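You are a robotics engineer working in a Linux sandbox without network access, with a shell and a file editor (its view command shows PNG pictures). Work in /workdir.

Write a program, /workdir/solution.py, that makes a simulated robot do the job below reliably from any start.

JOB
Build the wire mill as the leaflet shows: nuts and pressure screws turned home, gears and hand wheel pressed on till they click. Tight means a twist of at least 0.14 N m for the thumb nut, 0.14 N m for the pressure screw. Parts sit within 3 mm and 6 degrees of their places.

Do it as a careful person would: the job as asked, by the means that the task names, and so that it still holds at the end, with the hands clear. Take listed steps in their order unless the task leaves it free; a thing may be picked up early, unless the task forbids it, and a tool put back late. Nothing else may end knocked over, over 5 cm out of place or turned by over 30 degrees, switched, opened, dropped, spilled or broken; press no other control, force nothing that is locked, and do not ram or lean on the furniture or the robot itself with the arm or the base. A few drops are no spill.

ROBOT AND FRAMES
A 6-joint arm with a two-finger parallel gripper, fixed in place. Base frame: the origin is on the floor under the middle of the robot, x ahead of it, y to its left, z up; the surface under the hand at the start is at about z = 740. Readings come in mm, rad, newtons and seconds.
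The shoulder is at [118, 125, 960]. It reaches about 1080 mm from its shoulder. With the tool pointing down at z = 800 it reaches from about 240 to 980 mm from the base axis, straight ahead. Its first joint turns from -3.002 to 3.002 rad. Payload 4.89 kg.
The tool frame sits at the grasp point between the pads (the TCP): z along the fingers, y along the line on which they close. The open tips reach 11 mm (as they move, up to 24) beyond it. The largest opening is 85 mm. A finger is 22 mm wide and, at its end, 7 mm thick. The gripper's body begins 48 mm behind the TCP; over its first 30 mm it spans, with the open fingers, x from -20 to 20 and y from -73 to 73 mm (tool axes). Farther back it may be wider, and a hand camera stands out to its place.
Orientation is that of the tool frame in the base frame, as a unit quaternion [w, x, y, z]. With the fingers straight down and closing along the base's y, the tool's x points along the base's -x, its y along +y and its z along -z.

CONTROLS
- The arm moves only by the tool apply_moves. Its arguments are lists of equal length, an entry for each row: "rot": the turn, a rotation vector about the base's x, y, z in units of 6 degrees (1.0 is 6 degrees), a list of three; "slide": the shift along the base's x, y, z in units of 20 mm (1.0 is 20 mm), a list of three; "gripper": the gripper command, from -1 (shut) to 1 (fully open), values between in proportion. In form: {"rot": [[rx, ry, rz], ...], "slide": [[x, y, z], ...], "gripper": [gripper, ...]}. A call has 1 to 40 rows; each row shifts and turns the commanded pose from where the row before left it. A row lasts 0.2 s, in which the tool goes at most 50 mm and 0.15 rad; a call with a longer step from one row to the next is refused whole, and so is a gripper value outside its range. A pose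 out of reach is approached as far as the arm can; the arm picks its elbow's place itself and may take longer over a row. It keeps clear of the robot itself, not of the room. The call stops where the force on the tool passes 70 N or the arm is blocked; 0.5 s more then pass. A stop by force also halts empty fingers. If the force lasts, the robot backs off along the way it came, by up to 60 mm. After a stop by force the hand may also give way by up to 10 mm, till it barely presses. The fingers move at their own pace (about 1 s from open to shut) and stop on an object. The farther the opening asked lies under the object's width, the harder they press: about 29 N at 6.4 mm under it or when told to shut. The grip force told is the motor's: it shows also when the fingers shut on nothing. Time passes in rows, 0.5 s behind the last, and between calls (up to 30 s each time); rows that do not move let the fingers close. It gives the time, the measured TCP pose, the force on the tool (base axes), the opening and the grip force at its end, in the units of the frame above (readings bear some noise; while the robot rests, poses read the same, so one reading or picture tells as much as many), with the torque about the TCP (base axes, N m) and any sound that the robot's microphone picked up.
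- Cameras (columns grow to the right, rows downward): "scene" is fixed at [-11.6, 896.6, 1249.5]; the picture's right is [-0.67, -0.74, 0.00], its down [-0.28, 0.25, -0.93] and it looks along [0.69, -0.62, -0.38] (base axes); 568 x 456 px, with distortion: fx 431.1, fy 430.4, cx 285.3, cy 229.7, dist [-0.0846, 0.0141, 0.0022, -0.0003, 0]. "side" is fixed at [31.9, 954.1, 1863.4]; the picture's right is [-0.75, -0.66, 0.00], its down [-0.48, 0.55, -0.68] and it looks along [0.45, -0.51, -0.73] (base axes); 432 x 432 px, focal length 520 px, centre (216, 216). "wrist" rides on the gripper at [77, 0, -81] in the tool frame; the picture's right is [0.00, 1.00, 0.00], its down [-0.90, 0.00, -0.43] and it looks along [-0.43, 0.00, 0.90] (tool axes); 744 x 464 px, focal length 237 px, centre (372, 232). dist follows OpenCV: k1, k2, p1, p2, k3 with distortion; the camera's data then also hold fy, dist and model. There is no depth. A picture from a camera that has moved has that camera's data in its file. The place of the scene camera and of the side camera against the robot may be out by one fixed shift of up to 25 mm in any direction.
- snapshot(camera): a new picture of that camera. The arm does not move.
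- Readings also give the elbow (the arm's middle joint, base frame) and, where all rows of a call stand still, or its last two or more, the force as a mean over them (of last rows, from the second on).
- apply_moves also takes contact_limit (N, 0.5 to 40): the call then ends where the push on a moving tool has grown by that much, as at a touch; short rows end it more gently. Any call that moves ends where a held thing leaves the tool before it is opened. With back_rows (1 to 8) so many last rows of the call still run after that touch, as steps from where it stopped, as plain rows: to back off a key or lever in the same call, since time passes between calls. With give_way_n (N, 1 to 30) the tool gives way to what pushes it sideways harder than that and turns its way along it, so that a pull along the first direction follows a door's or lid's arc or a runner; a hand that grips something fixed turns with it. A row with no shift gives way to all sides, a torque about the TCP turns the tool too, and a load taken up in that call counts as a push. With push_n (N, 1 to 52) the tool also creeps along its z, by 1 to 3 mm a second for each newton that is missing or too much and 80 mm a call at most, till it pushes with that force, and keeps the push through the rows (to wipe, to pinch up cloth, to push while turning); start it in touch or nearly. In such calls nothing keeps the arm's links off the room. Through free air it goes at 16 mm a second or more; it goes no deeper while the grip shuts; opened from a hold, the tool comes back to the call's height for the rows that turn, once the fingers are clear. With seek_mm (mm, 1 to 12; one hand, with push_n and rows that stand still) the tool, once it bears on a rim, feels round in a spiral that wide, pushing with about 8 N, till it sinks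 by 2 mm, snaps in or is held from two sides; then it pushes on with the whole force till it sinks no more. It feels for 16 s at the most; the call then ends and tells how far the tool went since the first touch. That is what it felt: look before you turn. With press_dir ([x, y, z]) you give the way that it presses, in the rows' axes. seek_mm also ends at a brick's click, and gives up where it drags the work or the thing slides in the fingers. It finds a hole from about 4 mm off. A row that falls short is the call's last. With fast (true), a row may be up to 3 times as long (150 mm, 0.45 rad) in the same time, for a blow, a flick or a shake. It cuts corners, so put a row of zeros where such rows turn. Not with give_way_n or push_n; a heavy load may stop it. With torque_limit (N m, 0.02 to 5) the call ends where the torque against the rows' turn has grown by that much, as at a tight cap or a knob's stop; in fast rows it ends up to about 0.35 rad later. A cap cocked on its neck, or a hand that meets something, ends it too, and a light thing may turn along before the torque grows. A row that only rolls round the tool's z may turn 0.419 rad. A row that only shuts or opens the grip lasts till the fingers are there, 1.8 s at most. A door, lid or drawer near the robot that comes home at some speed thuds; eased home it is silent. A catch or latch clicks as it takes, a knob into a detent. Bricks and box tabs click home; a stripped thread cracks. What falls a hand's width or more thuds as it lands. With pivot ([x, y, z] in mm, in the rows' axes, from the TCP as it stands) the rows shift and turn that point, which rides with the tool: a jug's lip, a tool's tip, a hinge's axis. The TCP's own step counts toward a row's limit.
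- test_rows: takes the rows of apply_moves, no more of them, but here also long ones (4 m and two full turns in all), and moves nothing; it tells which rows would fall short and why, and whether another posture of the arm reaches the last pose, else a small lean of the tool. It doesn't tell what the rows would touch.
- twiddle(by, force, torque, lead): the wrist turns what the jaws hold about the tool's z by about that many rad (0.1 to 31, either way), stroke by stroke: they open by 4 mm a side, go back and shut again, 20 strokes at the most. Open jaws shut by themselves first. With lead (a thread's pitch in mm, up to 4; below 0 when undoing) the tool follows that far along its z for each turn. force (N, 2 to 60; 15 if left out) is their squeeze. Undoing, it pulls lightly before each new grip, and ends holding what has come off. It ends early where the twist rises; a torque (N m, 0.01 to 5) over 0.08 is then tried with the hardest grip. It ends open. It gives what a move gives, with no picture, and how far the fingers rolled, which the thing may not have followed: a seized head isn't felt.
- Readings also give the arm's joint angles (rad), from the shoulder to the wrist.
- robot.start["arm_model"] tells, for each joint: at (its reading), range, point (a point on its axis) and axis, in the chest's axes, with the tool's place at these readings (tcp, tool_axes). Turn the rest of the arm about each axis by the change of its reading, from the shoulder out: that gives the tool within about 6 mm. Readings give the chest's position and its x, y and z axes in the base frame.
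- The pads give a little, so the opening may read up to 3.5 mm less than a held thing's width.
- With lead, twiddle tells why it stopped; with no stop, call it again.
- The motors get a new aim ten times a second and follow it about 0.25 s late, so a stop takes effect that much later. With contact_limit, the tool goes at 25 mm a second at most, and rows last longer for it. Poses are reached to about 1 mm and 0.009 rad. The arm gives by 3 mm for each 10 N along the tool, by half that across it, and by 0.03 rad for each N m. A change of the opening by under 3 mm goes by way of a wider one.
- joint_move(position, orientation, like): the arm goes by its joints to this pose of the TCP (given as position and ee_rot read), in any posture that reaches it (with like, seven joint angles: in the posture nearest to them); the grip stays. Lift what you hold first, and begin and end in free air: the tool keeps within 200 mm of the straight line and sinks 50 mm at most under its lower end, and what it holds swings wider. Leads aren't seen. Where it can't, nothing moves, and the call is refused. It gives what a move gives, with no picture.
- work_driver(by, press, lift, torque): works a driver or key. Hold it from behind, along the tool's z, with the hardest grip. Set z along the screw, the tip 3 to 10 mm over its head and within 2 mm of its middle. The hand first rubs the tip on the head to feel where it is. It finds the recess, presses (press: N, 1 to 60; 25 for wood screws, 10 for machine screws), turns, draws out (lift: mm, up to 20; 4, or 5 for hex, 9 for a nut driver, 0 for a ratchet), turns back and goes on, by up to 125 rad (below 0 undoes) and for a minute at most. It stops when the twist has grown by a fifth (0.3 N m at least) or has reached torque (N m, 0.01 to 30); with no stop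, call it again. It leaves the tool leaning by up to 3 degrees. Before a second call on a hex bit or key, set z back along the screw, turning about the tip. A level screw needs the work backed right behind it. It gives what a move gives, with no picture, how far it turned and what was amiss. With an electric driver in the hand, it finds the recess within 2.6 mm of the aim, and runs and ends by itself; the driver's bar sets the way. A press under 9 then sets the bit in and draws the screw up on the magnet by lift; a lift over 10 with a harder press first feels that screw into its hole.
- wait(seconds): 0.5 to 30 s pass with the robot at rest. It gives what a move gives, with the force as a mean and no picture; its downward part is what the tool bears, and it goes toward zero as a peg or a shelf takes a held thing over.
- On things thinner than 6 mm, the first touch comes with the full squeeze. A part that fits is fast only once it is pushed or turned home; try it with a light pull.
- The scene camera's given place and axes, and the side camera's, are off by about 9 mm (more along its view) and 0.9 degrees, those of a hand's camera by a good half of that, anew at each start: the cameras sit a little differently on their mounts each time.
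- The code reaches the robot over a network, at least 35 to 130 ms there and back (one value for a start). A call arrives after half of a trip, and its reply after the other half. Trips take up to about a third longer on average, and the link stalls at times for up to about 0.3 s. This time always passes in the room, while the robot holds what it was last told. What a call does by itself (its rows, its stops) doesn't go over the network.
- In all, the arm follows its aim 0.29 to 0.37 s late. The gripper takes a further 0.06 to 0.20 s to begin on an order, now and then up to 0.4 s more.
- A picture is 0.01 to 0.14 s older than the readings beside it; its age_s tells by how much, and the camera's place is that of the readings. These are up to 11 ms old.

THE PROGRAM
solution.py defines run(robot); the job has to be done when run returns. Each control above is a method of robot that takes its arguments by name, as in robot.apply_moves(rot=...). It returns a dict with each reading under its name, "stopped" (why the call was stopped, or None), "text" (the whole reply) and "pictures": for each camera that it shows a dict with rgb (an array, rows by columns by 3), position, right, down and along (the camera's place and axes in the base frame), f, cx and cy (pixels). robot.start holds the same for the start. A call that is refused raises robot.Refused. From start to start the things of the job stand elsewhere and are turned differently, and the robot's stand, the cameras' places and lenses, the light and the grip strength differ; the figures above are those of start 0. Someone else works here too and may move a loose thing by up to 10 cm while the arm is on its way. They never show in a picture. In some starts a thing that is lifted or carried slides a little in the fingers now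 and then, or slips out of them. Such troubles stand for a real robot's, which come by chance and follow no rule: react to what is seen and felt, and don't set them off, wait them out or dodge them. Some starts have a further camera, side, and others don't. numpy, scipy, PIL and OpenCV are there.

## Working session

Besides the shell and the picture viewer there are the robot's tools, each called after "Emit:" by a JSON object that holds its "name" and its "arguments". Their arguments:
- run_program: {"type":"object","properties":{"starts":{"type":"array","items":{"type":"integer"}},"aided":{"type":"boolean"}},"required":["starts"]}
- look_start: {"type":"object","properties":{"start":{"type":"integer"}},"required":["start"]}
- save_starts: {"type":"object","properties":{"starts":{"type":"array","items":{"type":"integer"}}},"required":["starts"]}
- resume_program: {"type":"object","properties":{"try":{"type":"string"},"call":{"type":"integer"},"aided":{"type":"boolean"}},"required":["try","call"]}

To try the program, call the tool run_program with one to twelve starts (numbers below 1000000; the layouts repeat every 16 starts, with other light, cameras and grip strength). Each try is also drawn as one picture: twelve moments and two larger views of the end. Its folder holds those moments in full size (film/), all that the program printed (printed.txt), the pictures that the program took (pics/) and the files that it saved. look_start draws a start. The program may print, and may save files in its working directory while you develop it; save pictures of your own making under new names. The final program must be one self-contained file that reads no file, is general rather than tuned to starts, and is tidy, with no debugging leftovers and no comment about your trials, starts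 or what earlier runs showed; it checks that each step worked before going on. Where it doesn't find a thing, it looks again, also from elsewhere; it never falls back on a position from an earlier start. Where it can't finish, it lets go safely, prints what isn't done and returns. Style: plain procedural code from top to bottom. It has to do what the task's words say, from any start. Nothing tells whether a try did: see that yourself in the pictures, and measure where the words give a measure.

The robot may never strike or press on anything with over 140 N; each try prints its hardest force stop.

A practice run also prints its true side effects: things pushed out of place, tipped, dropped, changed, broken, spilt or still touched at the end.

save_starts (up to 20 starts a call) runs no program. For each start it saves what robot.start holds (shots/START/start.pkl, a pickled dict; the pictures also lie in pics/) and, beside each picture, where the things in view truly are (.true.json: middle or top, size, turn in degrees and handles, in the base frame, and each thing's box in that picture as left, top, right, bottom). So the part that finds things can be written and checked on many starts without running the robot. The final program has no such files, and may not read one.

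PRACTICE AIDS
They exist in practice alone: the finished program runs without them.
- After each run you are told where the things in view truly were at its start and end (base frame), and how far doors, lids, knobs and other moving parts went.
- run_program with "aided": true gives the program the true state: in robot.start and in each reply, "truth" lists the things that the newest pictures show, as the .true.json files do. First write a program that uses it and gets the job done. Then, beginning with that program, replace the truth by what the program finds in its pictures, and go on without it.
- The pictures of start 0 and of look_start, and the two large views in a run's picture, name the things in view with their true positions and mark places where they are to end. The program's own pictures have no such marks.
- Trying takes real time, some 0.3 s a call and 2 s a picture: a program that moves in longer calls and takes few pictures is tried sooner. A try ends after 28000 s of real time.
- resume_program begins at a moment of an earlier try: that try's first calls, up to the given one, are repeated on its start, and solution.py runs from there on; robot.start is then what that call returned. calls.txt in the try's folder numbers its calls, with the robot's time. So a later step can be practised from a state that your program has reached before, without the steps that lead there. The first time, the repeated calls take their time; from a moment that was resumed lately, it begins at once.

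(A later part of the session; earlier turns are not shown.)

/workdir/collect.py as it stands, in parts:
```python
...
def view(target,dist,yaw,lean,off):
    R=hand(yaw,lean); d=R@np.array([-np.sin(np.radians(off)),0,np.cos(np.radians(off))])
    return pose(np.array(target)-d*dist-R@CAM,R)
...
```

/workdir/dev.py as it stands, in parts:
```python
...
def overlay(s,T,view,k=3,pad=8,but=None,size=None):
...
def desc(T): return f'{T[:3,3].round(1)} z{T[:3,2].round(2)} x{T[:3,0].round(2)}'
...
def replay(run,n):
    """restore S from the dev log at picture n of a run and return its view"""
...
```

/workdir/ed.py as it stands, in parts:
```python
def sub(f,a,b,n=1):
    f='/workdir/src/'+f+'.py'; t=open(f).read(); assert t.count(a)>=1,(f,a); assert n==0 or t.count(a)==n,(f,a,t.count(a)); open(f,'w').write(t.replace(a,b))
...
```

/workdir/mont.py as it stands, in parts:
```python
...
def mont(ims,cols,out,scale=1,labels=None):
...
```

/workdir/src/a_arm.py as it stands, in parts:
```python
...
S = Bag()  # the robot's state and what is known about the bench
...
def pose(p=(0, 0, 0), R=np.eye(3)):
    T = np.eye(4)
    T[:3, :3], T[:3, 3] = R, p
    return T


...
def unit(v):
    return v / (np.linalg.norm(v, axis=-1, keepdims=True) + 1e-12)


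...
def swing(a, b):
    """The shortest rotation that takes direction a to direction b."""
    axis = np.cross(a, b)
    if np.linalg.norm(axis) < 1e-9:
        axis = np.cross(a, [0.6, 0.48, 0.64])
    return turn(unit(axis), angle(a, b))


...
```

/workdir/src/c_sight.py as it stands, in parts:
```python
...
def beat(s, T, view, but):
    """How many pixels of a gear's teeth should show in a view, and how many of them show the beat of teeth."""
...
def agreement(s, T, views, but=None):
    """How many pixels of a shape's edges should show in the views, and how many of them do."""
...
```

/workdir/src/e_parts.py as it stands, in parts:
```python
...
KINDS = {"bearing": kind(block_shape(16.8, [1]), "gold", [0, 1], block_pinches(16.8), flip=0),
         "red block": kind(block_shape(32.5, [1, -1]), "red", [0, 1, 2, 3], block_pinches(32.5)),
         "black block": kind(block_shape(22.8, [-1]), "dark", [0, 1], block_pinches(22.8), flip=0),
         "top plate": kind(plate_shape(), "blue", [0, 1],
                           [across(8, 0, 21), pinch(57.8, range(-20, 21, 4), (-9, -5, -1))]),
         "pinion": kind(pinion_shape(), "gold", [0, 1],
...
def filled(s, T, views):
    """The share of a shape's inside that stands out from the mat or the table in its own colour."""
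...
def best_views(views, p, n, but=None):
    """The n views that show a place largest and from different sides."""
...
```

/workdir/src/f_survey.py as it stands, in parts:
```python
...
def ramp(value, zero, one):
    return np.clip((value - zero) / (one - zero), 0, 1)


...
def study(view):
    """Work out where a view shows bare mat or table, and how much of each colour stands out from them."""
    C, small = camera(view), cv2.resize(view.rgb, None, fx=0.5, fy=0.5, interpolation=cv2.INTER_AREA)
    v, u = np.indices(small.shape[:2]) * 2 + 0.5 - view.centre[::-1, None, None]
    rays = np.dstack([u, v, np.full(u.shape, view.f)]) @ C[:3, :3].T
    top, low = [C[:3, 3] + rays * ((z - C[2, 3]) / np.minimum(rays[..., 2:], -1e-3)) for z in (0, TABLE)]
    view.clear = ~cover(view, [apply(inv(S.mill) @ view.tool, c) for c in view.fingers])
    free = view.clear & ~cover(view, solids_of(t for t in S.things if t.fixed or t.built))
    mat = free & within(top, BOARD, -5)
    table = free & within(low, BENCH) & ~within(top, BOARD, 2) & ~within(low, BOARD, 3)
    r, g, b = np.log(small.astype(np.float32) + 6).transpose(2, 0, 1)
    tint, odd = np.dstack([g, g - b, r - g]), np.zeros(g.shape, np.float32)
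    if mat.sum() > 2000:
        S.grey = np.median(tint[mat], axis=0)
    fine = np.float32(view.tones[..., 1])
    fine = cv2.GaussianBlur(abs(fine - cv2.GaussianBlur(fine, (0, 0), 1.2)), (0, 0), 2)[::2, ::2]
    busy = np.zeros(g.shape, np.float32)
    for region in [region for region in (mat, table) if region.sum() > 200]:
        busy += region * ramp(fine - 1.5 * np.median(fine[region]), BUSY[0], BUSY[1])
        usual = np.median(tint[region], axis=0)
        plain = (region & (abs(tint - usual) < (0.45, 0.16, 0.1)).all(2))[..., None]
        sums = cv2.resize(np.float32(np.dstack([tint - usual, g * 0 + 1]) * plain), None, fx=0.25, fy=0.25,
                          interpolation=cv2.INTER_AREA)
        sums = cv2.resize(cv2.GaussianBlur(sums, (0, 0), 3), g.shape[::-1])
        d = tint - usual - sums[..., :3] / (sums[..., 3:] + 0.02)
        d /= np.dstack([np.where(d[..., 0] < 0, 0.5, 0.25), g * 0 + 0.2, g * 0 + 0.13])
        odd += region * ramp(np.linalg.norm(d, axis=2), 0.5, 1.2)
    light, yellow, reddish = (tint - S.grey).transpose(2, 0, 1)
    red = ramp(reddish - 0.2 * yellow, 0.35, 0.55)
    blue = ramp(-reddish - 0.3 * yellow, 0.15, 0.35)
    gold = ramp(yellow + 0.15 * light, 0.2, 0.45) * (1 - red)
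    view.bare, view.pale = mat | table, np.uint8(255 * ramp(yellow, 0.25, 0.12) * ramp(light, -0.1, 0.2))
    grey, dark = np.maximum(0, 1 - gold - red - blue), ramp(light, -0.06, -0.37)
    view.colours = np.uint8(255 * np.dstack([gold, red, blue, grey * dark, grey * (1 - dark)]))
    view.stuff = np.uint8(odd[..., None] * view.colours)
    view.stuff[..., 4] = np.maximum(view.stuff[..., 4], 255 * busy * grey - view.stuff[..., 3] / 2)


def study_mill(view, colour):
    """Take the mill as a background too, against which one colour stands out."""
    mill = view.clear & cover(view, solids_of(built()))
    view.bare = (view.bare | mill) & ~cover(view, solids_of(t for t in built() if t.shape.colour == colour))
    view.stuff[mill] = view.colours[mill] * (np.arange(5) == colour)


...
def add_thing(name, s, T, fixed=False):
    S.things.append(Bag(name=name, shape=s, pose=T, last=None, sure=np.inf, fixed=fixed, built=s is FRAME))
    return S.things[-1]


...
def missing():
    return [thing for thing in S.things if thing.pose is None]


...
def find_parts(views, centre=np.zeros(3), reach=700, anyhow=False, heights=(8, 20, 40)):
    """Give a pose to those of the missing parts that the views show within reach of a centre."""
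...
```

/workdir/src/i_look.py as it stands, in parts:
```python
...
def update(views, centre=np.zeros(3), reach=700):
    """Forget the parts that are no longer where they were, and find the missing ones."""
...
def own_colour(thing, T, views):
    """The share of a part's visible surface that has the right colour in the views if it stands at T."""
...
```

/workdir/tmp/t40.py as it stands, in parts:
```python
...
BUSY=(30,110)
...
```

```bash
cd /workdir && cat tmp/t40.py; echo ------; cat tmp/t12.py; echo ------; cat tmp/t41.py; echo -----; cat ed.py; cat lg.py
```

```text
exec(open('/workdir/dev.py').read())
BUSY=(30,110)
PAL=np.array([(0,200,255),(0,0,255),(255,80,0),(0,160,0),(255,255,255)])/255
ims=[]
for run,n in [('016_start24',68),('016_start24',69),('016_start31',73),('016_start31',75),('016_start31',8),('015_start13',12)]:
    v=replay(run,n); study(v)
    c=np.uint8(np.minimum(255,v.stuff@PAL+(~v.bare)[...,None]*(60,0,60)))
    ims+=[cv2.resize(v.rgb[...,::-1],None,fx=.5,fy=.5,interpolation=cv2.INTER_AREA)[::-1,::-1],c[::-1,::-1]]
mont(ims,4,'tmp/m.png')
------
exec(open('/workdir/dev.py').read())
O=[];L=[]; OLD=pickle.load(open('tmp/poses.pkl','rb')); OUT={}
for k in map(int,sys.argv[2:]):
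    S.mill,S.mount=CAL[k]; V=load_views(k,range(15)); fixtures(); t=time.time()
    for v in V[5:]: study(v)
    S.leaflet=Bag(name='leaflet',shape=LF,pose=find_leaflet(V[5:]),fixed=True,built=False); S.things.append(S.leaflet)
    for s in STEPS: add_thing(s.name, KINDS[s.name], pose(CRADLED[s.name], LEVEL) if s.name in CRADLED else None)
    msg=''
    def note(*a):
        global msg
        if a[0]=='there': msg+=f'{a[3]:.2f} '
    update(V); tr=[(t['name'],apply(inv(S.mill),t['centre']),t['tilt']) for t in truth_of(k)]; bad=''
    for th in loose():
        c=apply(th.pose,(th.shape.hull.min(0)+th.shape.hull.max(0))/2); n,p,tl=min([x for x in tr if x[0].split()[-1]==th.name.split()[-1]],key=lambda x:np.linalg.norm(x[1]-c)); e=np.linalg.norm(p-c)
        if e>2 and not(th.name=='pressure screw' and e>30): bad+=f' [{th.name} {e:.1f} tilt {tl} {desc(th.pose)}]'
    print(k,f'{time.time()-t:.0f}s',msg,'missing',[t.name for t in missing()],bad,flush=True)
    OUT[k]=[(th.name,th.pose) for th in S.things if not th.fixed or th.name=='leaflet']
pickle.dump(OUT,open(f'tmp/found_{sys.argv[1]}.pkl','wb'))
------
exec(open('/workdir/dev.py').read())
import re
# replay the 'seated' pictures of a batch through the new check
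R={}
def note(*a):
    if a[0]=='seated': R.setdefault(a[1],[]).append((a[3][0],a[3][1],a[4],np.linalg.norm(a[5]),a[6]))
for d in sorted(glob.glob('/workdir/runs/015_start*')):
    st=None
    for l in open(d+'/log.txt'):
        w=l.split()
        if len(w)>4 and w[3]=='STEP': st=STEPS[int(w[4])]
        if len(w)>4 and w[3]=='seated':
            v=replay(d.split('/')[-1],int(w[2][1:])); S.grey=np.zeros(3) if S.grey is None else S.grey
            th=min((t for t in S.things if t.built and t.name==st.name),key=lambda t:apart(t.pose,st.pose)[0])
            if not hasattr(S,'_d') or S._d!=d:
                S._d=d; things=S.things; v0=replay(d.split('/')[-1],8); study(v0); g=S.grey; v=replay(d.split('/')[-1],int(w[2][1:])); th=min((t for t in S.things if t.built and t.name==st.name),key=lambda t:apart(t.pose,st.pose)[0])
            study(v); th.pose=home=home_of(th,st); T=seen_in_mill(th,st,home,[v])
            if not is_home(T,home) and st.fasten!='press': print(d[-7:],st.name,np.round(R[st.name][-1],2))
for k,v in R.items(): print(f'{k:15s}',len(v),'share',np.percentile(np.array(v)[:,0],[0,50]),'colour',np.percentile(np.array(v)[:,2],[0,50]),'off',np.array(v)[:,3:].max(0))
-----
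def sub(f,a,b,n=1):
    f='/workdir/src/'+f+'.py'; t=open(f).read(); assert t.count(a)>=1,(f,a); assert n==0 or t.count(a)==n,(f,a,t.count(a)); open(f,'w').write(t.replace(a,b))
def fn(f,name,new):
    """replace a whole top-level function"""
    import re
    f='/workdir/src/'+f+'.py'; t=open(f).read(); i=t.index(f'def {name}('); m=re.search(r'\n\n\n(?=\S)',t[i:]); j=i+m.start()+1 if m else len(t)
    open(f,'w').write(t[:i]+new.strip('\n')+'\n'+t[j:])
"""python lg.py RUN [pattern]: brief of the logs of a batch"""
import sys,glob,re
pat=sys.argv[2] if len(sys.argv)>2 else r'TROUBLE|FAILED|END|Error|sought|twiddle| plan .* False'
for d in sorted(glob.glob(f'/workdir/runs/{sys.argv[1]}_start*'),key=lambda s:int(s.split('start')[1])):
    print('==',d[14:]); st=''
    for l in open(d+'/log.txt'):
        if ' STEP ' in l: st=l.split()[4]
        if re.search(pat,l): print(f's{st}',l.strip()[:int(sys.argv[3]) if len(sys.argv)>3 else 110])
```

```bash
cd /workdir && for k in 24 31; do echo == $k; grep -n -A60 'STEP 15' runs/016_start$k/log.txt | cut -c1-190 | head -70; done
```

```text
== 24
303:1010.5 #527 p90 STEP 15 pressure screw
304-   cpu 126 real 1820
305-1010.5 #527 p90 TROUBLE there is no way to grasp the pressure screw
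306-1021.3 #534 p93 there pressure screw 3 0.16 0.20 0.80 664.19
307-1053.2 #560 p106 there pinion 3 0.72 0.86 0.40 1004.07
308-1072.8 #570 p111 find pressure screw 0.36 0 0.44 <[-31.2,-3.8,87.5] z[-0.93,-0.04,-0.36] x[0.33,0.34,-0.88]>
309-1072.8 #570 p111 TROUBLE there is no way to grasp the pressure screw
310-1086.3 #577 p114 there pressure screw 3 0.37 0.80 0.59 632.26
311-1086.3 #577 p114 TROUBLE there is no way to grasp the pressure screw
312-1086.3 #577 p114 FAILED there is no way to grasp the pressure screw
313-1086.3 #577 p114 STEP 16 pinion
314-   cpu 136 real 1915
315-1086.3 #577 p114 plan pinion True 17 35 1.07 0.00 0.00 0.00 <[-104.0,-432.1,6.0] z[-0.0,0.0,1.0] x[-0.59,0.81,-0.0]>
316-1093.0 #579 p115 confirm pinion 0.58 [0.58] 0.86 0.46 False <[-103.8,-431.8,6.0] z[-0.0,0.0,1.0] x[-0.59,0.81,-0.0]>
317-      err [0.18,0.29,0.0] tilt 0
318-1097.7 #582 p115 gripped pinion 17 17.70 [0.14,-0.04,-0.15]
319-1102.9 #585 p116 inhand pinion [0.62,0.62,0.34,0.35,0.62] [0.21,-0.05,-0.29,-0.14,0.42,-0.48] True <[0.1,-0.7,188.1] z[0.01,0.0,1.0] x[-1.0,0.01,0.01]>
320-      err [-0.06,0.41,0.11] tilt 0
321-1108.8 #590 p116 entered True 17.01 [-1.7,-0.1,-0.7]
322-1112.2 #591 p116 sought 0.31 [-1.9,0.8,2.4]
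323-1115.0 #594 p117 seated pinion 1 [0.6,0.6] 0.54 [-0.46,-0.77,0.19] 0.40
324-      true [-0.8,-0.1,161.7] tilt 0
325-1116.5 #595 p117 END cpu 139 real 1960
== 31
278: 851.1 #426 p63 STEP 15 pressure screw
279-   cpu 88 real 1567
280- 851.1 #426 p63 plan pressure screw True 50 68 0.95 0.00 0.00 0.00 <[-70.0,-412.3,28.2] z[-0.0,0.0,1.0] x[-0.17,-0.99,-0.0]>
281- 859.6 #428 p64 confirm pressure screw 0.00 [0.0] 0.11 1.53 False <[-70.0,-410.8,28.2] z[-0.0,0.0,1.0] x[-0.17,-0.99,-0.0]>
282-      err [-70.0,-451.9,-118.5] tilt 0
283- 867.0 #434 p67 find pressure screw 0.25 0 0.84 <[-33.1,-499.6,-8.7] z[0.01,-0.01,-1.0] x[-0.26,-0.97,0.01]>
284- 867.0 #434 p67 plan pressure screw False 50 68 2.22 0.00 0.89 0.00 <[-33.1,-499.6,-8.7] z[0.01,-0.01,-1.0] x[-0.26,-0.97,0.01]>
285- 872.1 #436 p68 confirm pressure screw 0.30 [0.29] 0.99 0.33 False <[-32.9,-499.9,-8.7] z[0.01,-0.01,-1.0] x[-0.26,-0.96,0.01]>
286-      err [-33.1,-540.8,-121.7] tilt 0
287- 872.1 #436 p68 there pinion 1 0.66 0.85 0.49 490.10
288- 878.5 #440 p68 gripped pressure screw 50 51.10 [-0.28,0.47,-0.12]
289- 883.4 #443 p69 inhand pressure screw [0.39,0.31,0.28,0.33,0.39] [-0.3,-0.02,0.29,0.25,0.24,-0.14] True <[-100.6,-130.8,27.2] z[-0.0,0.01,-1.0] x[0.73,-0.68,-0.01]>
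290-      err [-100.6,-172.1,-85.8] tilt 0
291- 890.6 #447 p69 plan pressure screw False 50 68 3.62 0.00 45.00 45.86 <[-100.0,-130.0,6.4] z[-0.0,0.0,-1.0] x[0.74,-0.68,-0.0]>
292- 897.0 #449 p70 confirm pressure screw 0.31 [0.31] 0.85 0.72 False <[-100.3,-130.6,6.4] z[-0.0,0.0,-1.0] x[0.74,-0.68,-0.0]>
293-      err [-100.3,-171.8,-106.5] tilt 0
294- 902.3 #452 p70 gripped pressure screw 50 50.90 [0.06,0.24,0.28]
295- 907.9 #455 p71 inhand pressure screw [0.21,0.24,0.23,0.2,0.19] [0.0,-0.4,-0.3,1.0,0.2,-0.2] True <[-119.3,-100.1,46.7] z[0.17,-0.99,-0.02] x[0.17,0.01,0.99]>
296-      err [-122.1,-124.6,-82.9] tilt 0
297- 914.8 #459 p71 plan pressure screw True 50 68 2.83 0.00 60.00 30.00 <[-120.0,-100.0,27.0] z[0.17,-0.98,0.0] x[0.98,0.17,-0.0]>
298- 920.6 #461 p72 confirm pressure screw 0.31 [0.36] 0.30 2.31 False <[-119.7,-102.3,27.0] z[0.17,-0.98,0.0] x[0.98,0.17,-0.0]>
299-      err [-122.6,-126.8,-102.9] tilt 0
300- 930.8 #467 p75 find pressure screw 0.19 0 0.36 <[-120.0,-102.4,27.2] z[0.18,-0.98,-0.0] x[0.98,0.18,0.04]>
301- 939.2 #473 p78 find pressure screw 0.19 0 0.31 <[-120.0,-102.7,27.3] z[0.17,-0.98,-0.0] x[0.26,0.05,0.97]>
302- 939.2 #473 p78 find pressure screw 0.19 0 0.26 <[-120.0,-102.7,27.3] z[0.17,-0.98,-0.0] x[0.26,0.05,0.97]>
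303- 963.3 #491 p87 there pinion 3 0.61 0.89 0.26 588.22
304- 982.8 #501 p92 find pressure screw 0.11 0 0.43 <[19.8,-4.0,153.5] z[0.9,0.01,0.44] x[0.28,0.77,-0.57]>
305- 982.8 #501 p92 find pressure screw 0.11 0 0.39 <[19.8,-4.0,153.4] z[0.9,0.0,0.45] x[0.27,0.78,-0.56]>
306- 982.8 #501 p92 find pressure screw 0.06 0 0.38 <[22.2,-22.9,145.5] z[0.92,0.07,0.39] x[0.2,0.78,-0.6]>
307- 982.8 #501 p92 find pressure screw 0.44 0 0.37 <[-41.3,3.0,99.5] z[-0.81,0.02,-0.59] x[-0.56,-0.36,0.75]>
308- 982.8 #501 p92 plan pressure screw False 50 60 2.00 0.00 6.11 30.00 <[-41.3,3.0,99.5] z[-0.81,0.02,-0.59] x[-0.02,-1.0,0.0]>
309- 994.3 #503 p93 confirm pressure screw 0.31 [0.47] 1.00 1.67 False <[-42.7,3.6,99.5] z[-0.81,0.01,-0.59] x[-0.02,-1.0,0.0]>
310-      err [-29.1,-37.7,-20.4] tilt 0
311-1031.9 #533 p108 there pinion 3 0.61 0.87 0.12 588.80
312-1051.8 #543 p113 find pressure screw 0.10 0 0.47 <[20.0,-1.3,152.4] z[0.91,0.03,0.41] x[0.17,0.88,-0.45]>
313-1051.8 #543 p113 find pressure screw 0.10 0 0.37 <[20.2,-4.1,153.3] z[0.91,0.01,0.42] x[0.27,0.74,-0.62]>
314-1051.8 #543 p113 find pressure screw 0.18 0 0.36 <[47.2,-1.8,31.3] z[1.0,0.01,-0.02] x[-0.01,0.95,-0.31]>
315-1051.8 #543 p113 find pressure screw 0.11 0 0.36 <[20.1,-1.2,152.7] z[0.91,0.02,0.41] x[0.23,0.8,-0.55]>
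316-1051.8 #543 p113 find pressure screw 0.37 0 0.34 <[-29.5,2.6,81.3] z[-0.77,0.03,-0.63] x[-0.61,-0.3,0.73]>
317-1051.8 #543 p113 TROUBLE there is no way to grasp the pressure screw
318-1071.9 #550 p116 there pressure screw 3 0.25 1.00 0.64 612.95
319-1071.9 #550 p116 TROUBLE there is no way to grasp the pressure screw
320-1082.5 #557 p119 there pressure screw 1 0.10 1.00 0.22 252.34
321-1112.0 #581 p131 there pinion 3 0.62 0.89 0.30 588.73
322-1132.2 #591 p136 find pressure screw 0.11 0 0.47 <[23.3,1.7,147.1] z[0.92,0.0,0.39] x[0.25,0.76,-0.6]>
323-1132.2 #591 p136 find pressure screw 0.08 0 0.37 <[12.1,11.3,149.5] z[0.59,0.49,0.64] x[-0.67,0.74,0.04]>
324-1132.2 #591 p136 find pressure screw 0.36 0 0.36 <[-28.5,-1.4,84.5] z[-0.94,-0.01,-0.33] x[0.3,0.36,-0.88]>
325-1132.2 #591 p136 TROUBLE there is no way to grasp the pressure screw
326-1132.2 #591 p136 FAILED there is no way to grasp the pressure screw
327-1132.2 #591 p136 STEP 16 pinion
328-   cpu 144 real 1926
329-1132.2 #591 p136 plan pinion False 30 40 4.92 1.72 30.06 53.00 <[103.5,-411.4,1.0] z[0.13,-0.97,-0.2] x[-0.95,-0.18,0.25]>
330-1148.0 #593 p137 confirm pinion 0.48 [0.48] 0.82 1.43 False <[103.8,-412.1,1.0] z[0.15,-0.97,-0.2] x[-0.95,-0.19,0.25]>
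331-      err [-0.25,-1.0,0.03] tilt 102
332-1153.6 #597 p137 gripped pinion 30 30.30 [-0.59,-0.15,-0.11]
333-1159.2 #600 p138 inhand pinion [0.47,0.27,0.25,0.38,0.48] [0.0,0.0,-0.7,0.9,-0.0,2.1] True <[-90.4,-129.6,44.3] z[0.33,-0.19,0.93] x[-0.47,-0.88,-0.01]>
334-      err [-0.24,0.18,0.12] tilt 22
335-1165.9 #604 p138 plan pinion True 17 35 1.10 0.00 0.00 0.00 <[-96.9,-126.0,18.0] z[-0.0,0.0,1.0] x[-0.5,-0.87,0.0]>
336-1171.8 #606 p139 confirm pinion 0.23 [0.54] 0.68 1.43 False <[-97.5,-127.0,18.0] z[0.0,-0.0,1.0] x[-0.52,-0.86,0.0]>
337-      err [8.5,-1.1,-0.1] tilt 0
338-1179.2 #612 p142 there pressure screw 2 0.33 1.00 0.62 471.24
```

```bash
cd /workdir && cat > tmp/e1.py <<'EOF'
from ed import *
sub('f_survey','''    fine = np.float32(view.tones[..., 1])
    fine = cv2.GaussianBlur(abs(fine - cv2.GaussianBlur(fine, (0, 0), 1.2)), (0, 0), 2)[::2, ::2]
    busy = np.zeros(g.shape, np.float32)
    for region in [region for region in (mat, table) if region.sum() > 200]:
        busy += region * ramp(fine - 1.5 * np.median(fine[region]), BUSY[0], BUSY[1])
''','''    fine = np.float32(view.tones[..., 1])
    fine = cv2.GaussianBlur(abs(fine - cv2.GaussianBlur(fine, (0, 0), 1.2)), (0, 0), 2)[::2, ::2]
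    for region in [region for region in (mat, table) if region.sum() > 200]:
        busy += cv2.erode(np.uint8(region), np.ones((5, 5))) * ramp(fine - 1.5 * np.median(fine[region]), 30, 110)
''')
sub('f_survey','''    tint, odd = np.dstack([g, g - b, r - g]), np.zeros(g.shape, np.float32)
''','''    tint, (odd, busy) = np.dstack([g, g - b, r - g]), np.zeros((2, *g.shape), np.float32)
''')
sub('f_survey','''    view.stuff[..., 4] = np.maximum(view.stuff[..., 4], 255 * busy * grey - view.stuff[..., 3] / 2)
''','''    others = cv2.dilate(cv2.blur(odd * (1 - grey * (1 - dark)), (5, 5)), np.ones((7, 7)))
    view.stuff[..., 4] = np.maximum(view.stuff[..., 4], 255 * busy * ramp(others, 0.9, 0.5))
''')
sub('f_survey','''    """Work out where a view shows bare mat or table, and how much of each colour stands out from them."""''',
'''    """Work out where a view shows bare mat or table, and how much of each colour stands out from them.
    Steel may be as grey as the mat, so fine texture counts as pale too."""''')
EOF
PYTHONPATH=. python tmp/e1.py && python tmp/t40.py
```

```text
(no output)
```

View /workdir/tmp/m.png

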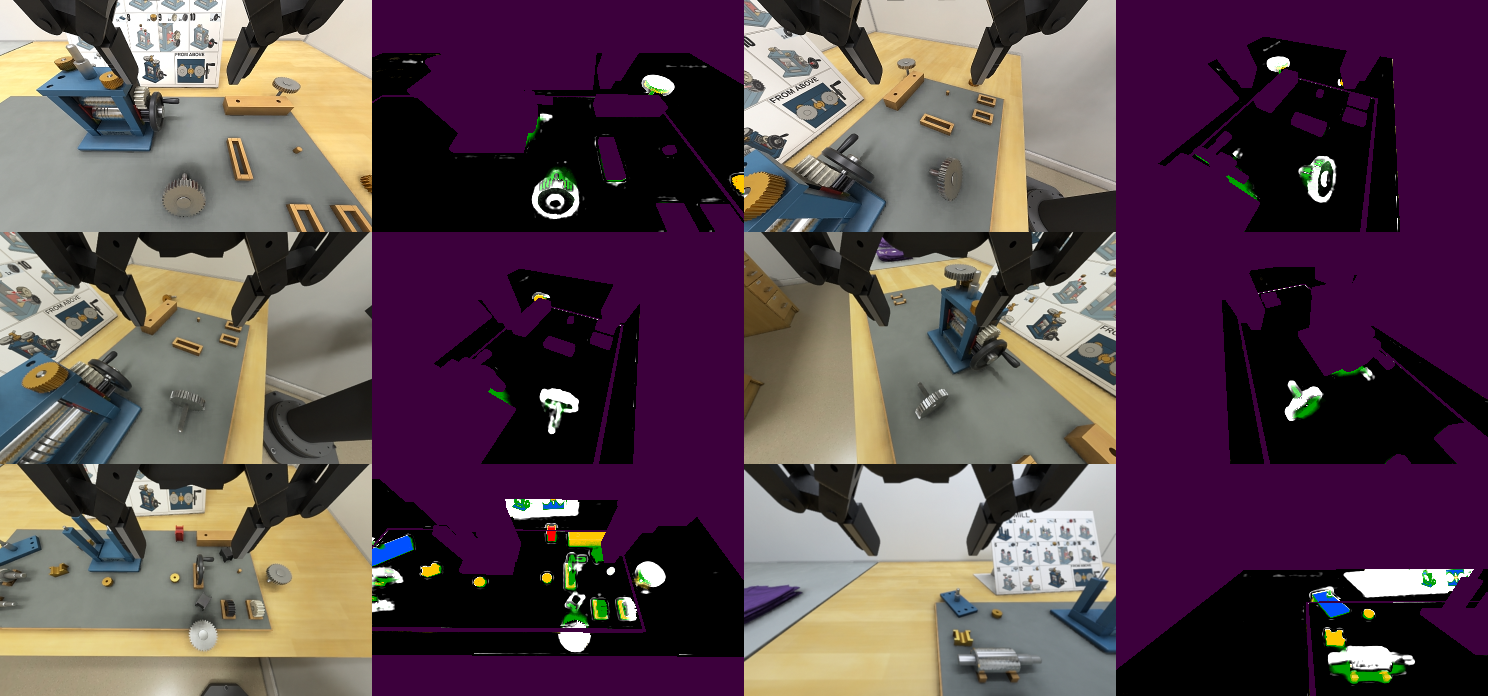

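```bash
cd /workdir && (python tmp/t12.py a 0 1 2 3 4 5 6 7 > tmp/a.txt 2>&1 & python tmp/t12.py b 8 9 10 11 12 13 14 15 > tmp/b.txt 2>&1; wait); cat tmp/a.txt tmp/b.txt
```

```text
0 25s 1.96 2.11 2.40 2.31 2.39  missing [] 
1 20s 1.85 2.12 2.45 2.29 2.43  missing [] 
2 27s 2.00 2.17 2.52 2.40 2.43  missing [] 
3 29s 1.98 2.20 2.46 2.39 2.50  missing [] 
4 22s 2.09 2.28 2.62 2.33 2.48  missing [] 
5 21s 2.28 2.37 2.60 2.49 2.58  missing [] 
6 23s 2.17 2.40 2.62 2.46 2.52  missing [] 
7 20s 2.20 2.38 2.67 2.57 2.50  missing [] 
8 20s 1.75 1.91 2.30 1.97 2.26  missing [] 
9 27s 2.41 2.54 2.68 2.52 2.47  missing [] 
10 36s 2.05 2.34 2.59 2.37 2.44  missing [] 
11 27s 1.82 2.04 2.49 2.00 2.33  missing [] 
12 22s 2.08 2.20 2.56 2.61 2.63  missing [] 
13 33s 1.47 1.61 2.07 1.94 2.13  missing [] 
14 19s 1.95 2.16 2.56 2.41 2.45  missing [] 
15 27s 1.95 2.29 2.67 2.24 2.42  missing [] 
```

```bash
cd /workdir && cat > tmp/t44.py <<'EOF'
exec(open('/workdir/dev.py').read())
def note(*a):
    if a[0]=='find': print('  find',a[1],round(a[2],2),round(a[4],2),desc(a[5]))
for run,ns,p in [('016_start24',(67,68,69),(-130,-130)),('016_start31',(73,74,75),(-120,-102)),('016_start31',(76,77,78),(-120,-102)),('016_start31',(65,66,67),(-70,-412))]:
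    study(replay(run,8)); g=S.grey
    V=[replay(run,n) for n in ns]; S.grey=g
    print(run,ns,[t.name for t in missing()]); t=time.time()
    update(V,np.array([*p,10.]),230); print('  ->',[t.name for t in missing()],round(time.time()-t))
EOF
python tmp/t44.py
```

```text
016_start24 (67, 68, 69) ['pressure screw']
  find pressure screw 0.38 0.63 [-126.2 -128.8   25.4] z[-0.84 -0.    0.55] x[ 0.54 -0.16  0.83]
  find pressure screw 0.13 0.49 [  8.2 -89.7  25.4] z[ 0.84 -0.04  0.55] x[-0.53  0.17  0.83]
  find pressure screw 0.13 0.32 [  8.2 -89.7  25.4] z[ 0.84 -0.04  0.55] x[-0.53  0.17  0.83]
  -> [] 4
016_start31 (73, 74, 75) ['pressure screw']
  find pressure screw 0.41 0.72 [-120.  -102.3   27.1] z[ 0.18 -0.98 -0.  ] x[0.14 0.03 0.99]
  -> [] 2
016_start31 (76, 77, 78) ['pressure screw']
  find pressure screw 0.41 0.72 [-120.  -102.7   27.3] z[ 0.17 -0.98  0.  ] x[0.24 0.04 0.97]
  -> [] 2
016_start31 (65, 66, 67) ['pressure screw']
  find pressure screw 0.63 0.86 [ -33.8 -498.8   -5.6] z[ 0. -0. -1.] x[-0.12 -0.99  0.  ]
  -> [] 1
```

```bash
cd /workdir && cat > tmp/t45.py <<'EOF'
exec(open('/workdir/dev.py').read())
# false finds on the mill: search every kind in mill views where nothing loose lies on the mill
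import re
def note(*a):
    if a[0]=='find':
        th=[t for t in S.things if t.name==a[1] and not t.built][0]
        print('  find',a[1],'clar',round(a[2]/KINDS[a[1]].enough,2),'vote',round(a[4],2),'col',round(own_colour(th,a[5],best_views(V,a[5][:3,3],4)),2),desc(a[5]))
run,n0=sys.argv[1],int(sys.argv[2])
for name in sys.argv[3:]:
    study(replay(run,8)); g=S.grey
    V=[replay(run,n) for n in range(n0,n0+5)]; S.grey=g
    S.things=[t for t in S.things if t.pose is not None]; add_thing(name,KINDS[name],None)
    for v in V: study(v); study_mill(v,KINDS[name].colour)
    t=time.time(); find_parts(V, reach=100, anyhow=True, heights=range(14, 180, 11)); print(name,'->',[t.name for t in missing()],round(time.time()-t))
EOF
(python tmp/t45.py 016_start31 88 "pressure screw" "thumb nut" "pinion" "white gear" > tmp/a.txt 2>&1 & python tmp/t45.py 016_start31 88 "black gear" "hand wheel" "black block" "red block" "bearing" > tmp/b.txt 2>&1; wait); cat tmp/a.txt tmp/b.txt; python lg.py 016 'TROUBLE' 120
```

```text
  find pressure screw clar 0.32 vote 0.43 col 0.37 [ 19.6  -3.9 153.9] z[0.9  0.01 0.44] x[ 0.29  0.73 -0.62]
  find pressure screw clar 0.15 vote 0.39 col 0.27 [ 14.7  10.1 147.3] z[ 0.86 -0.47 -0.21] x[ 0.46  0.88 -0.08]
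  find pressure screw clar 0.15 vote 0.38 col 0.35 [ 22.2 -22.9 145.4] z[0.92 0.07 0.39] x[ 0.19  0.78 -0.6 ]
  find pressure screw clar 1.41 vote 0.37 col 0.64 [-41.4   3.   99.5] z[-0.81  0.02 -0.59] x[-0.56 -0.33  0.76]
  find pressure screw clar 0.24 vote 0.33 col 0.33 [32.9 35.1 45.3] z[0.81 0.58 0.02] x[-0.58  0.81  0.04]
  find pressure screw clar 0.39 vote 0.32 col 0.45 [46.3 12.1 29.5] z[ 0.99 -0.04 -0.11] x[ 0.    0.95 -0.31]
  find pressure screw clar 0.13 vote 0.32 col 0.47 [-39.  -45.7 117.2] z[-0.39 -0.8   0.46] x[0.59 0.17 0.79]
  find pressure screw clar 0.01 vote 0.32 col 0.15 [-22.8 -33.1 101.7] z[-0.99  0.08  0.15] x[-0.13 -0.92 -0.37]
  find pressure screw clar 0.62 vote 0.3 col 0.35 [47.9 27.3 34.7] z[ 1.   -0.    0.01] x[ 0.01  0.13 -0.99]
pressure screw -> [] 16
thumb nut -> ['thumb nut'] 0
pinion -> ['pinion'] 0
  find white gear clar 0.3 vote 0.43 col 0.61 [ -0.5   7.5 163.5] z[-0.9   0.11  0.41] x[0.32 0.81 0.49]
  find white gear clar 0.3 vote 0.39 col 0.27 [ 25.1  -9.8 147.5] z[0.92 0.   0.39] x[ 0.25  0.78 -0.58]
  find white gear clar 0.11 vote 0.38 col 0.37 [  7.  -49.6 124.6] z[0.16 0.89 0.42] x[ 0.7   0.2  -0.69]
  find white gear clar 1.01 vote 0.37 col 0.27 [-22.3  10.3  97.5] z[0.88 0.   0.48] x[-0.05  1.    0.08]
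  find white gear clar 1.04 vote 0.33 col 0.62 [-36.2 -14.7 104.4] z[-0.19 -0.98  0.07] x[-0.71  0.09 -0.7 ]
  find white gear clar 0.58 vote 0.33 col 0.41 [42.2 49.3 21.6] z[ 0.96 -0.    0.3 ] x[ 0.19  0.77 -0.61]
  find white gear clar 0.81 vote 0.32 col 0.4 [ 46.1 -12.   26.5] z[ 1.   -0.02  0.03] x[0.01 0.93 0.36]
  find white gear clar 0.22 vote 0.32 col 0.61 [-83.7 -55.6  96.2] z[-0.85 -0.06  0.52] x[0.25 0.82 0.51]
  find white gear clar 0.11 vote 0.32 col 0.53 [-46.4 -48.2 125.6] z[-0.5  -0.86  0.  ] x[ 0.7  -0.4   0.59]
white gear -> [] 14
Traceback (most recent call last):
  File "/workdir/tmp/t45.py", line 14, in <module>
    t=time.time(); find_parts(V, reach=100, anyhow=True, heights=range(14, 180, 11)); print(name,'->',[t.name for t in missing()],round(time.time()-t))
                   ~~~~~~~~~~^^^^^^^^^^^^^^^^^^^^^^^^^^^^^^^^^^^^^^^^^^^^^^^^^^^^^^^
  File "/workdir/src/f_survey.py", line 180, in find_parts
    note('find', thing.name, share, thing.sure, smooth.max(), T)
    ~~~~^^^^^^^^^^^^^^^^^^^^^^^^^^^^^^^^^^^^^^^^^^^^^^^^^^^^^^^^
  File "/workdir/tmp/t45.py", line 7, in note
    print('  find',a[1],'clar',round(a[2]/KINDS[a[1]].enough,2),'vote',round(a[4],2),'col',round(own_colour(th,a[5],best_views(V,a[5][:3,3],4)),2),desc(a[5]))
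                                                                                                                                 ~~~~^^^^^^
TypeError: 'NoneType' object is not subscriptable
== 016_start16
s1 137.0 #64 p24 TROUBLE the bearing slipped out of the fingers
== 016_start17
s1 112.4 #55 p20 TROUBLE the bearing slipped out of the fingers
s8 342.8 #200 p45 TROUBLE the top plate slipped out of the fingers
s12 651.7 #340 p60 TROUBLE the black gear slipped out of the fingers
== 016_start18
== 016_start19
s7 297.4 #171 p38 TROUBLE the black block slipped out of the fingers
== 016_start20
== 016_start21
== 016_start22
== 016_start24
s11 608.6 #309 p52 TROUBLE the white gear slipped out of the fingers
s14 777.0 #412 p66 TROUBLE the pressure screw slipped out of the fingers
s15 1010.5 #527 p90 TROUBLE there is no way to grasp the pressure screw
s15 1072.8 #570 p111 TROUBLE there is no way to grasp the pressure screw
s15 1086.3 #577 p114 TROUBLE there is no way to grasp the pressure screw
== 016_start25
== 016_start26
s12 658.4 #354 p60 TROUBLE the black gear slipped out of the fingers
== 016_start30
== 016_start31
s15 1051.8 #543 p113 TROUBLE there is no way to grasp the pressure screw
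s15 1071.9 #550 p116 TROUBLE there is no way to grasp the pressure screw
s15 1132.2 #591 p136 TROUBLE there is no way to grasp the pressure screw
```

```bash
cd /workdir && cat > tmp/t46.py <<'EOF'
exec(open('/workdir/dev.py').read())
run,n0,name='016_start31',88,'pressure screw'
study(replay(run,8)); g=S.grey
V=[replay(run,n) for n in range(n0,n0+5)]; S.grey=g
S.things=[t for t in S.things if t.pose is not None]; add_thing(name,KINDS[name],None)
for v in V: study(v); study_mill(v,KINDS[name].colour)
s=KINDS[name]; z=unit(np.array([-.81,.02,-.59])); T=pose((-41.4,3,99.5),swing(Z,z))
PAL=np.array([(0,200,255),(0,0,255),(255,80,0),(0,160,0),(255,255,255)])/255
B=best_views(V,T[:3,3],4); print([[i for i,v in enumerate(V) if v is b] for b in B])
for v in V: print(np.round(agreement(s,T,[v])),np.round(beat(s,T,v,None)),round(filled(s,T,[v]),2))
ims=[overlay(s,T,v,size=290,pad=30) for v in V]
ims+=[cv2.resize(np.uint8(np.minimum(255,v.stuff@PAL+(~v.bare)[...,None]*(60,0,60)))[::-1,::-1],None,fx=.8,fy=.8) for v in V]
mont(ims,5,'tmp/m.png')
EOF
python tmp/t46.py
```

```text
[[2], [3], [1], [0]]
[150.   2.] [206.   1.] 0.35
[254.  11.] [249.   2.] 0.12
[394. 200.] [284.  61.] 0.75
[243.  10.] [274.   5.] 0.15
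[137.   8.] [165.   2.] 0.22
```

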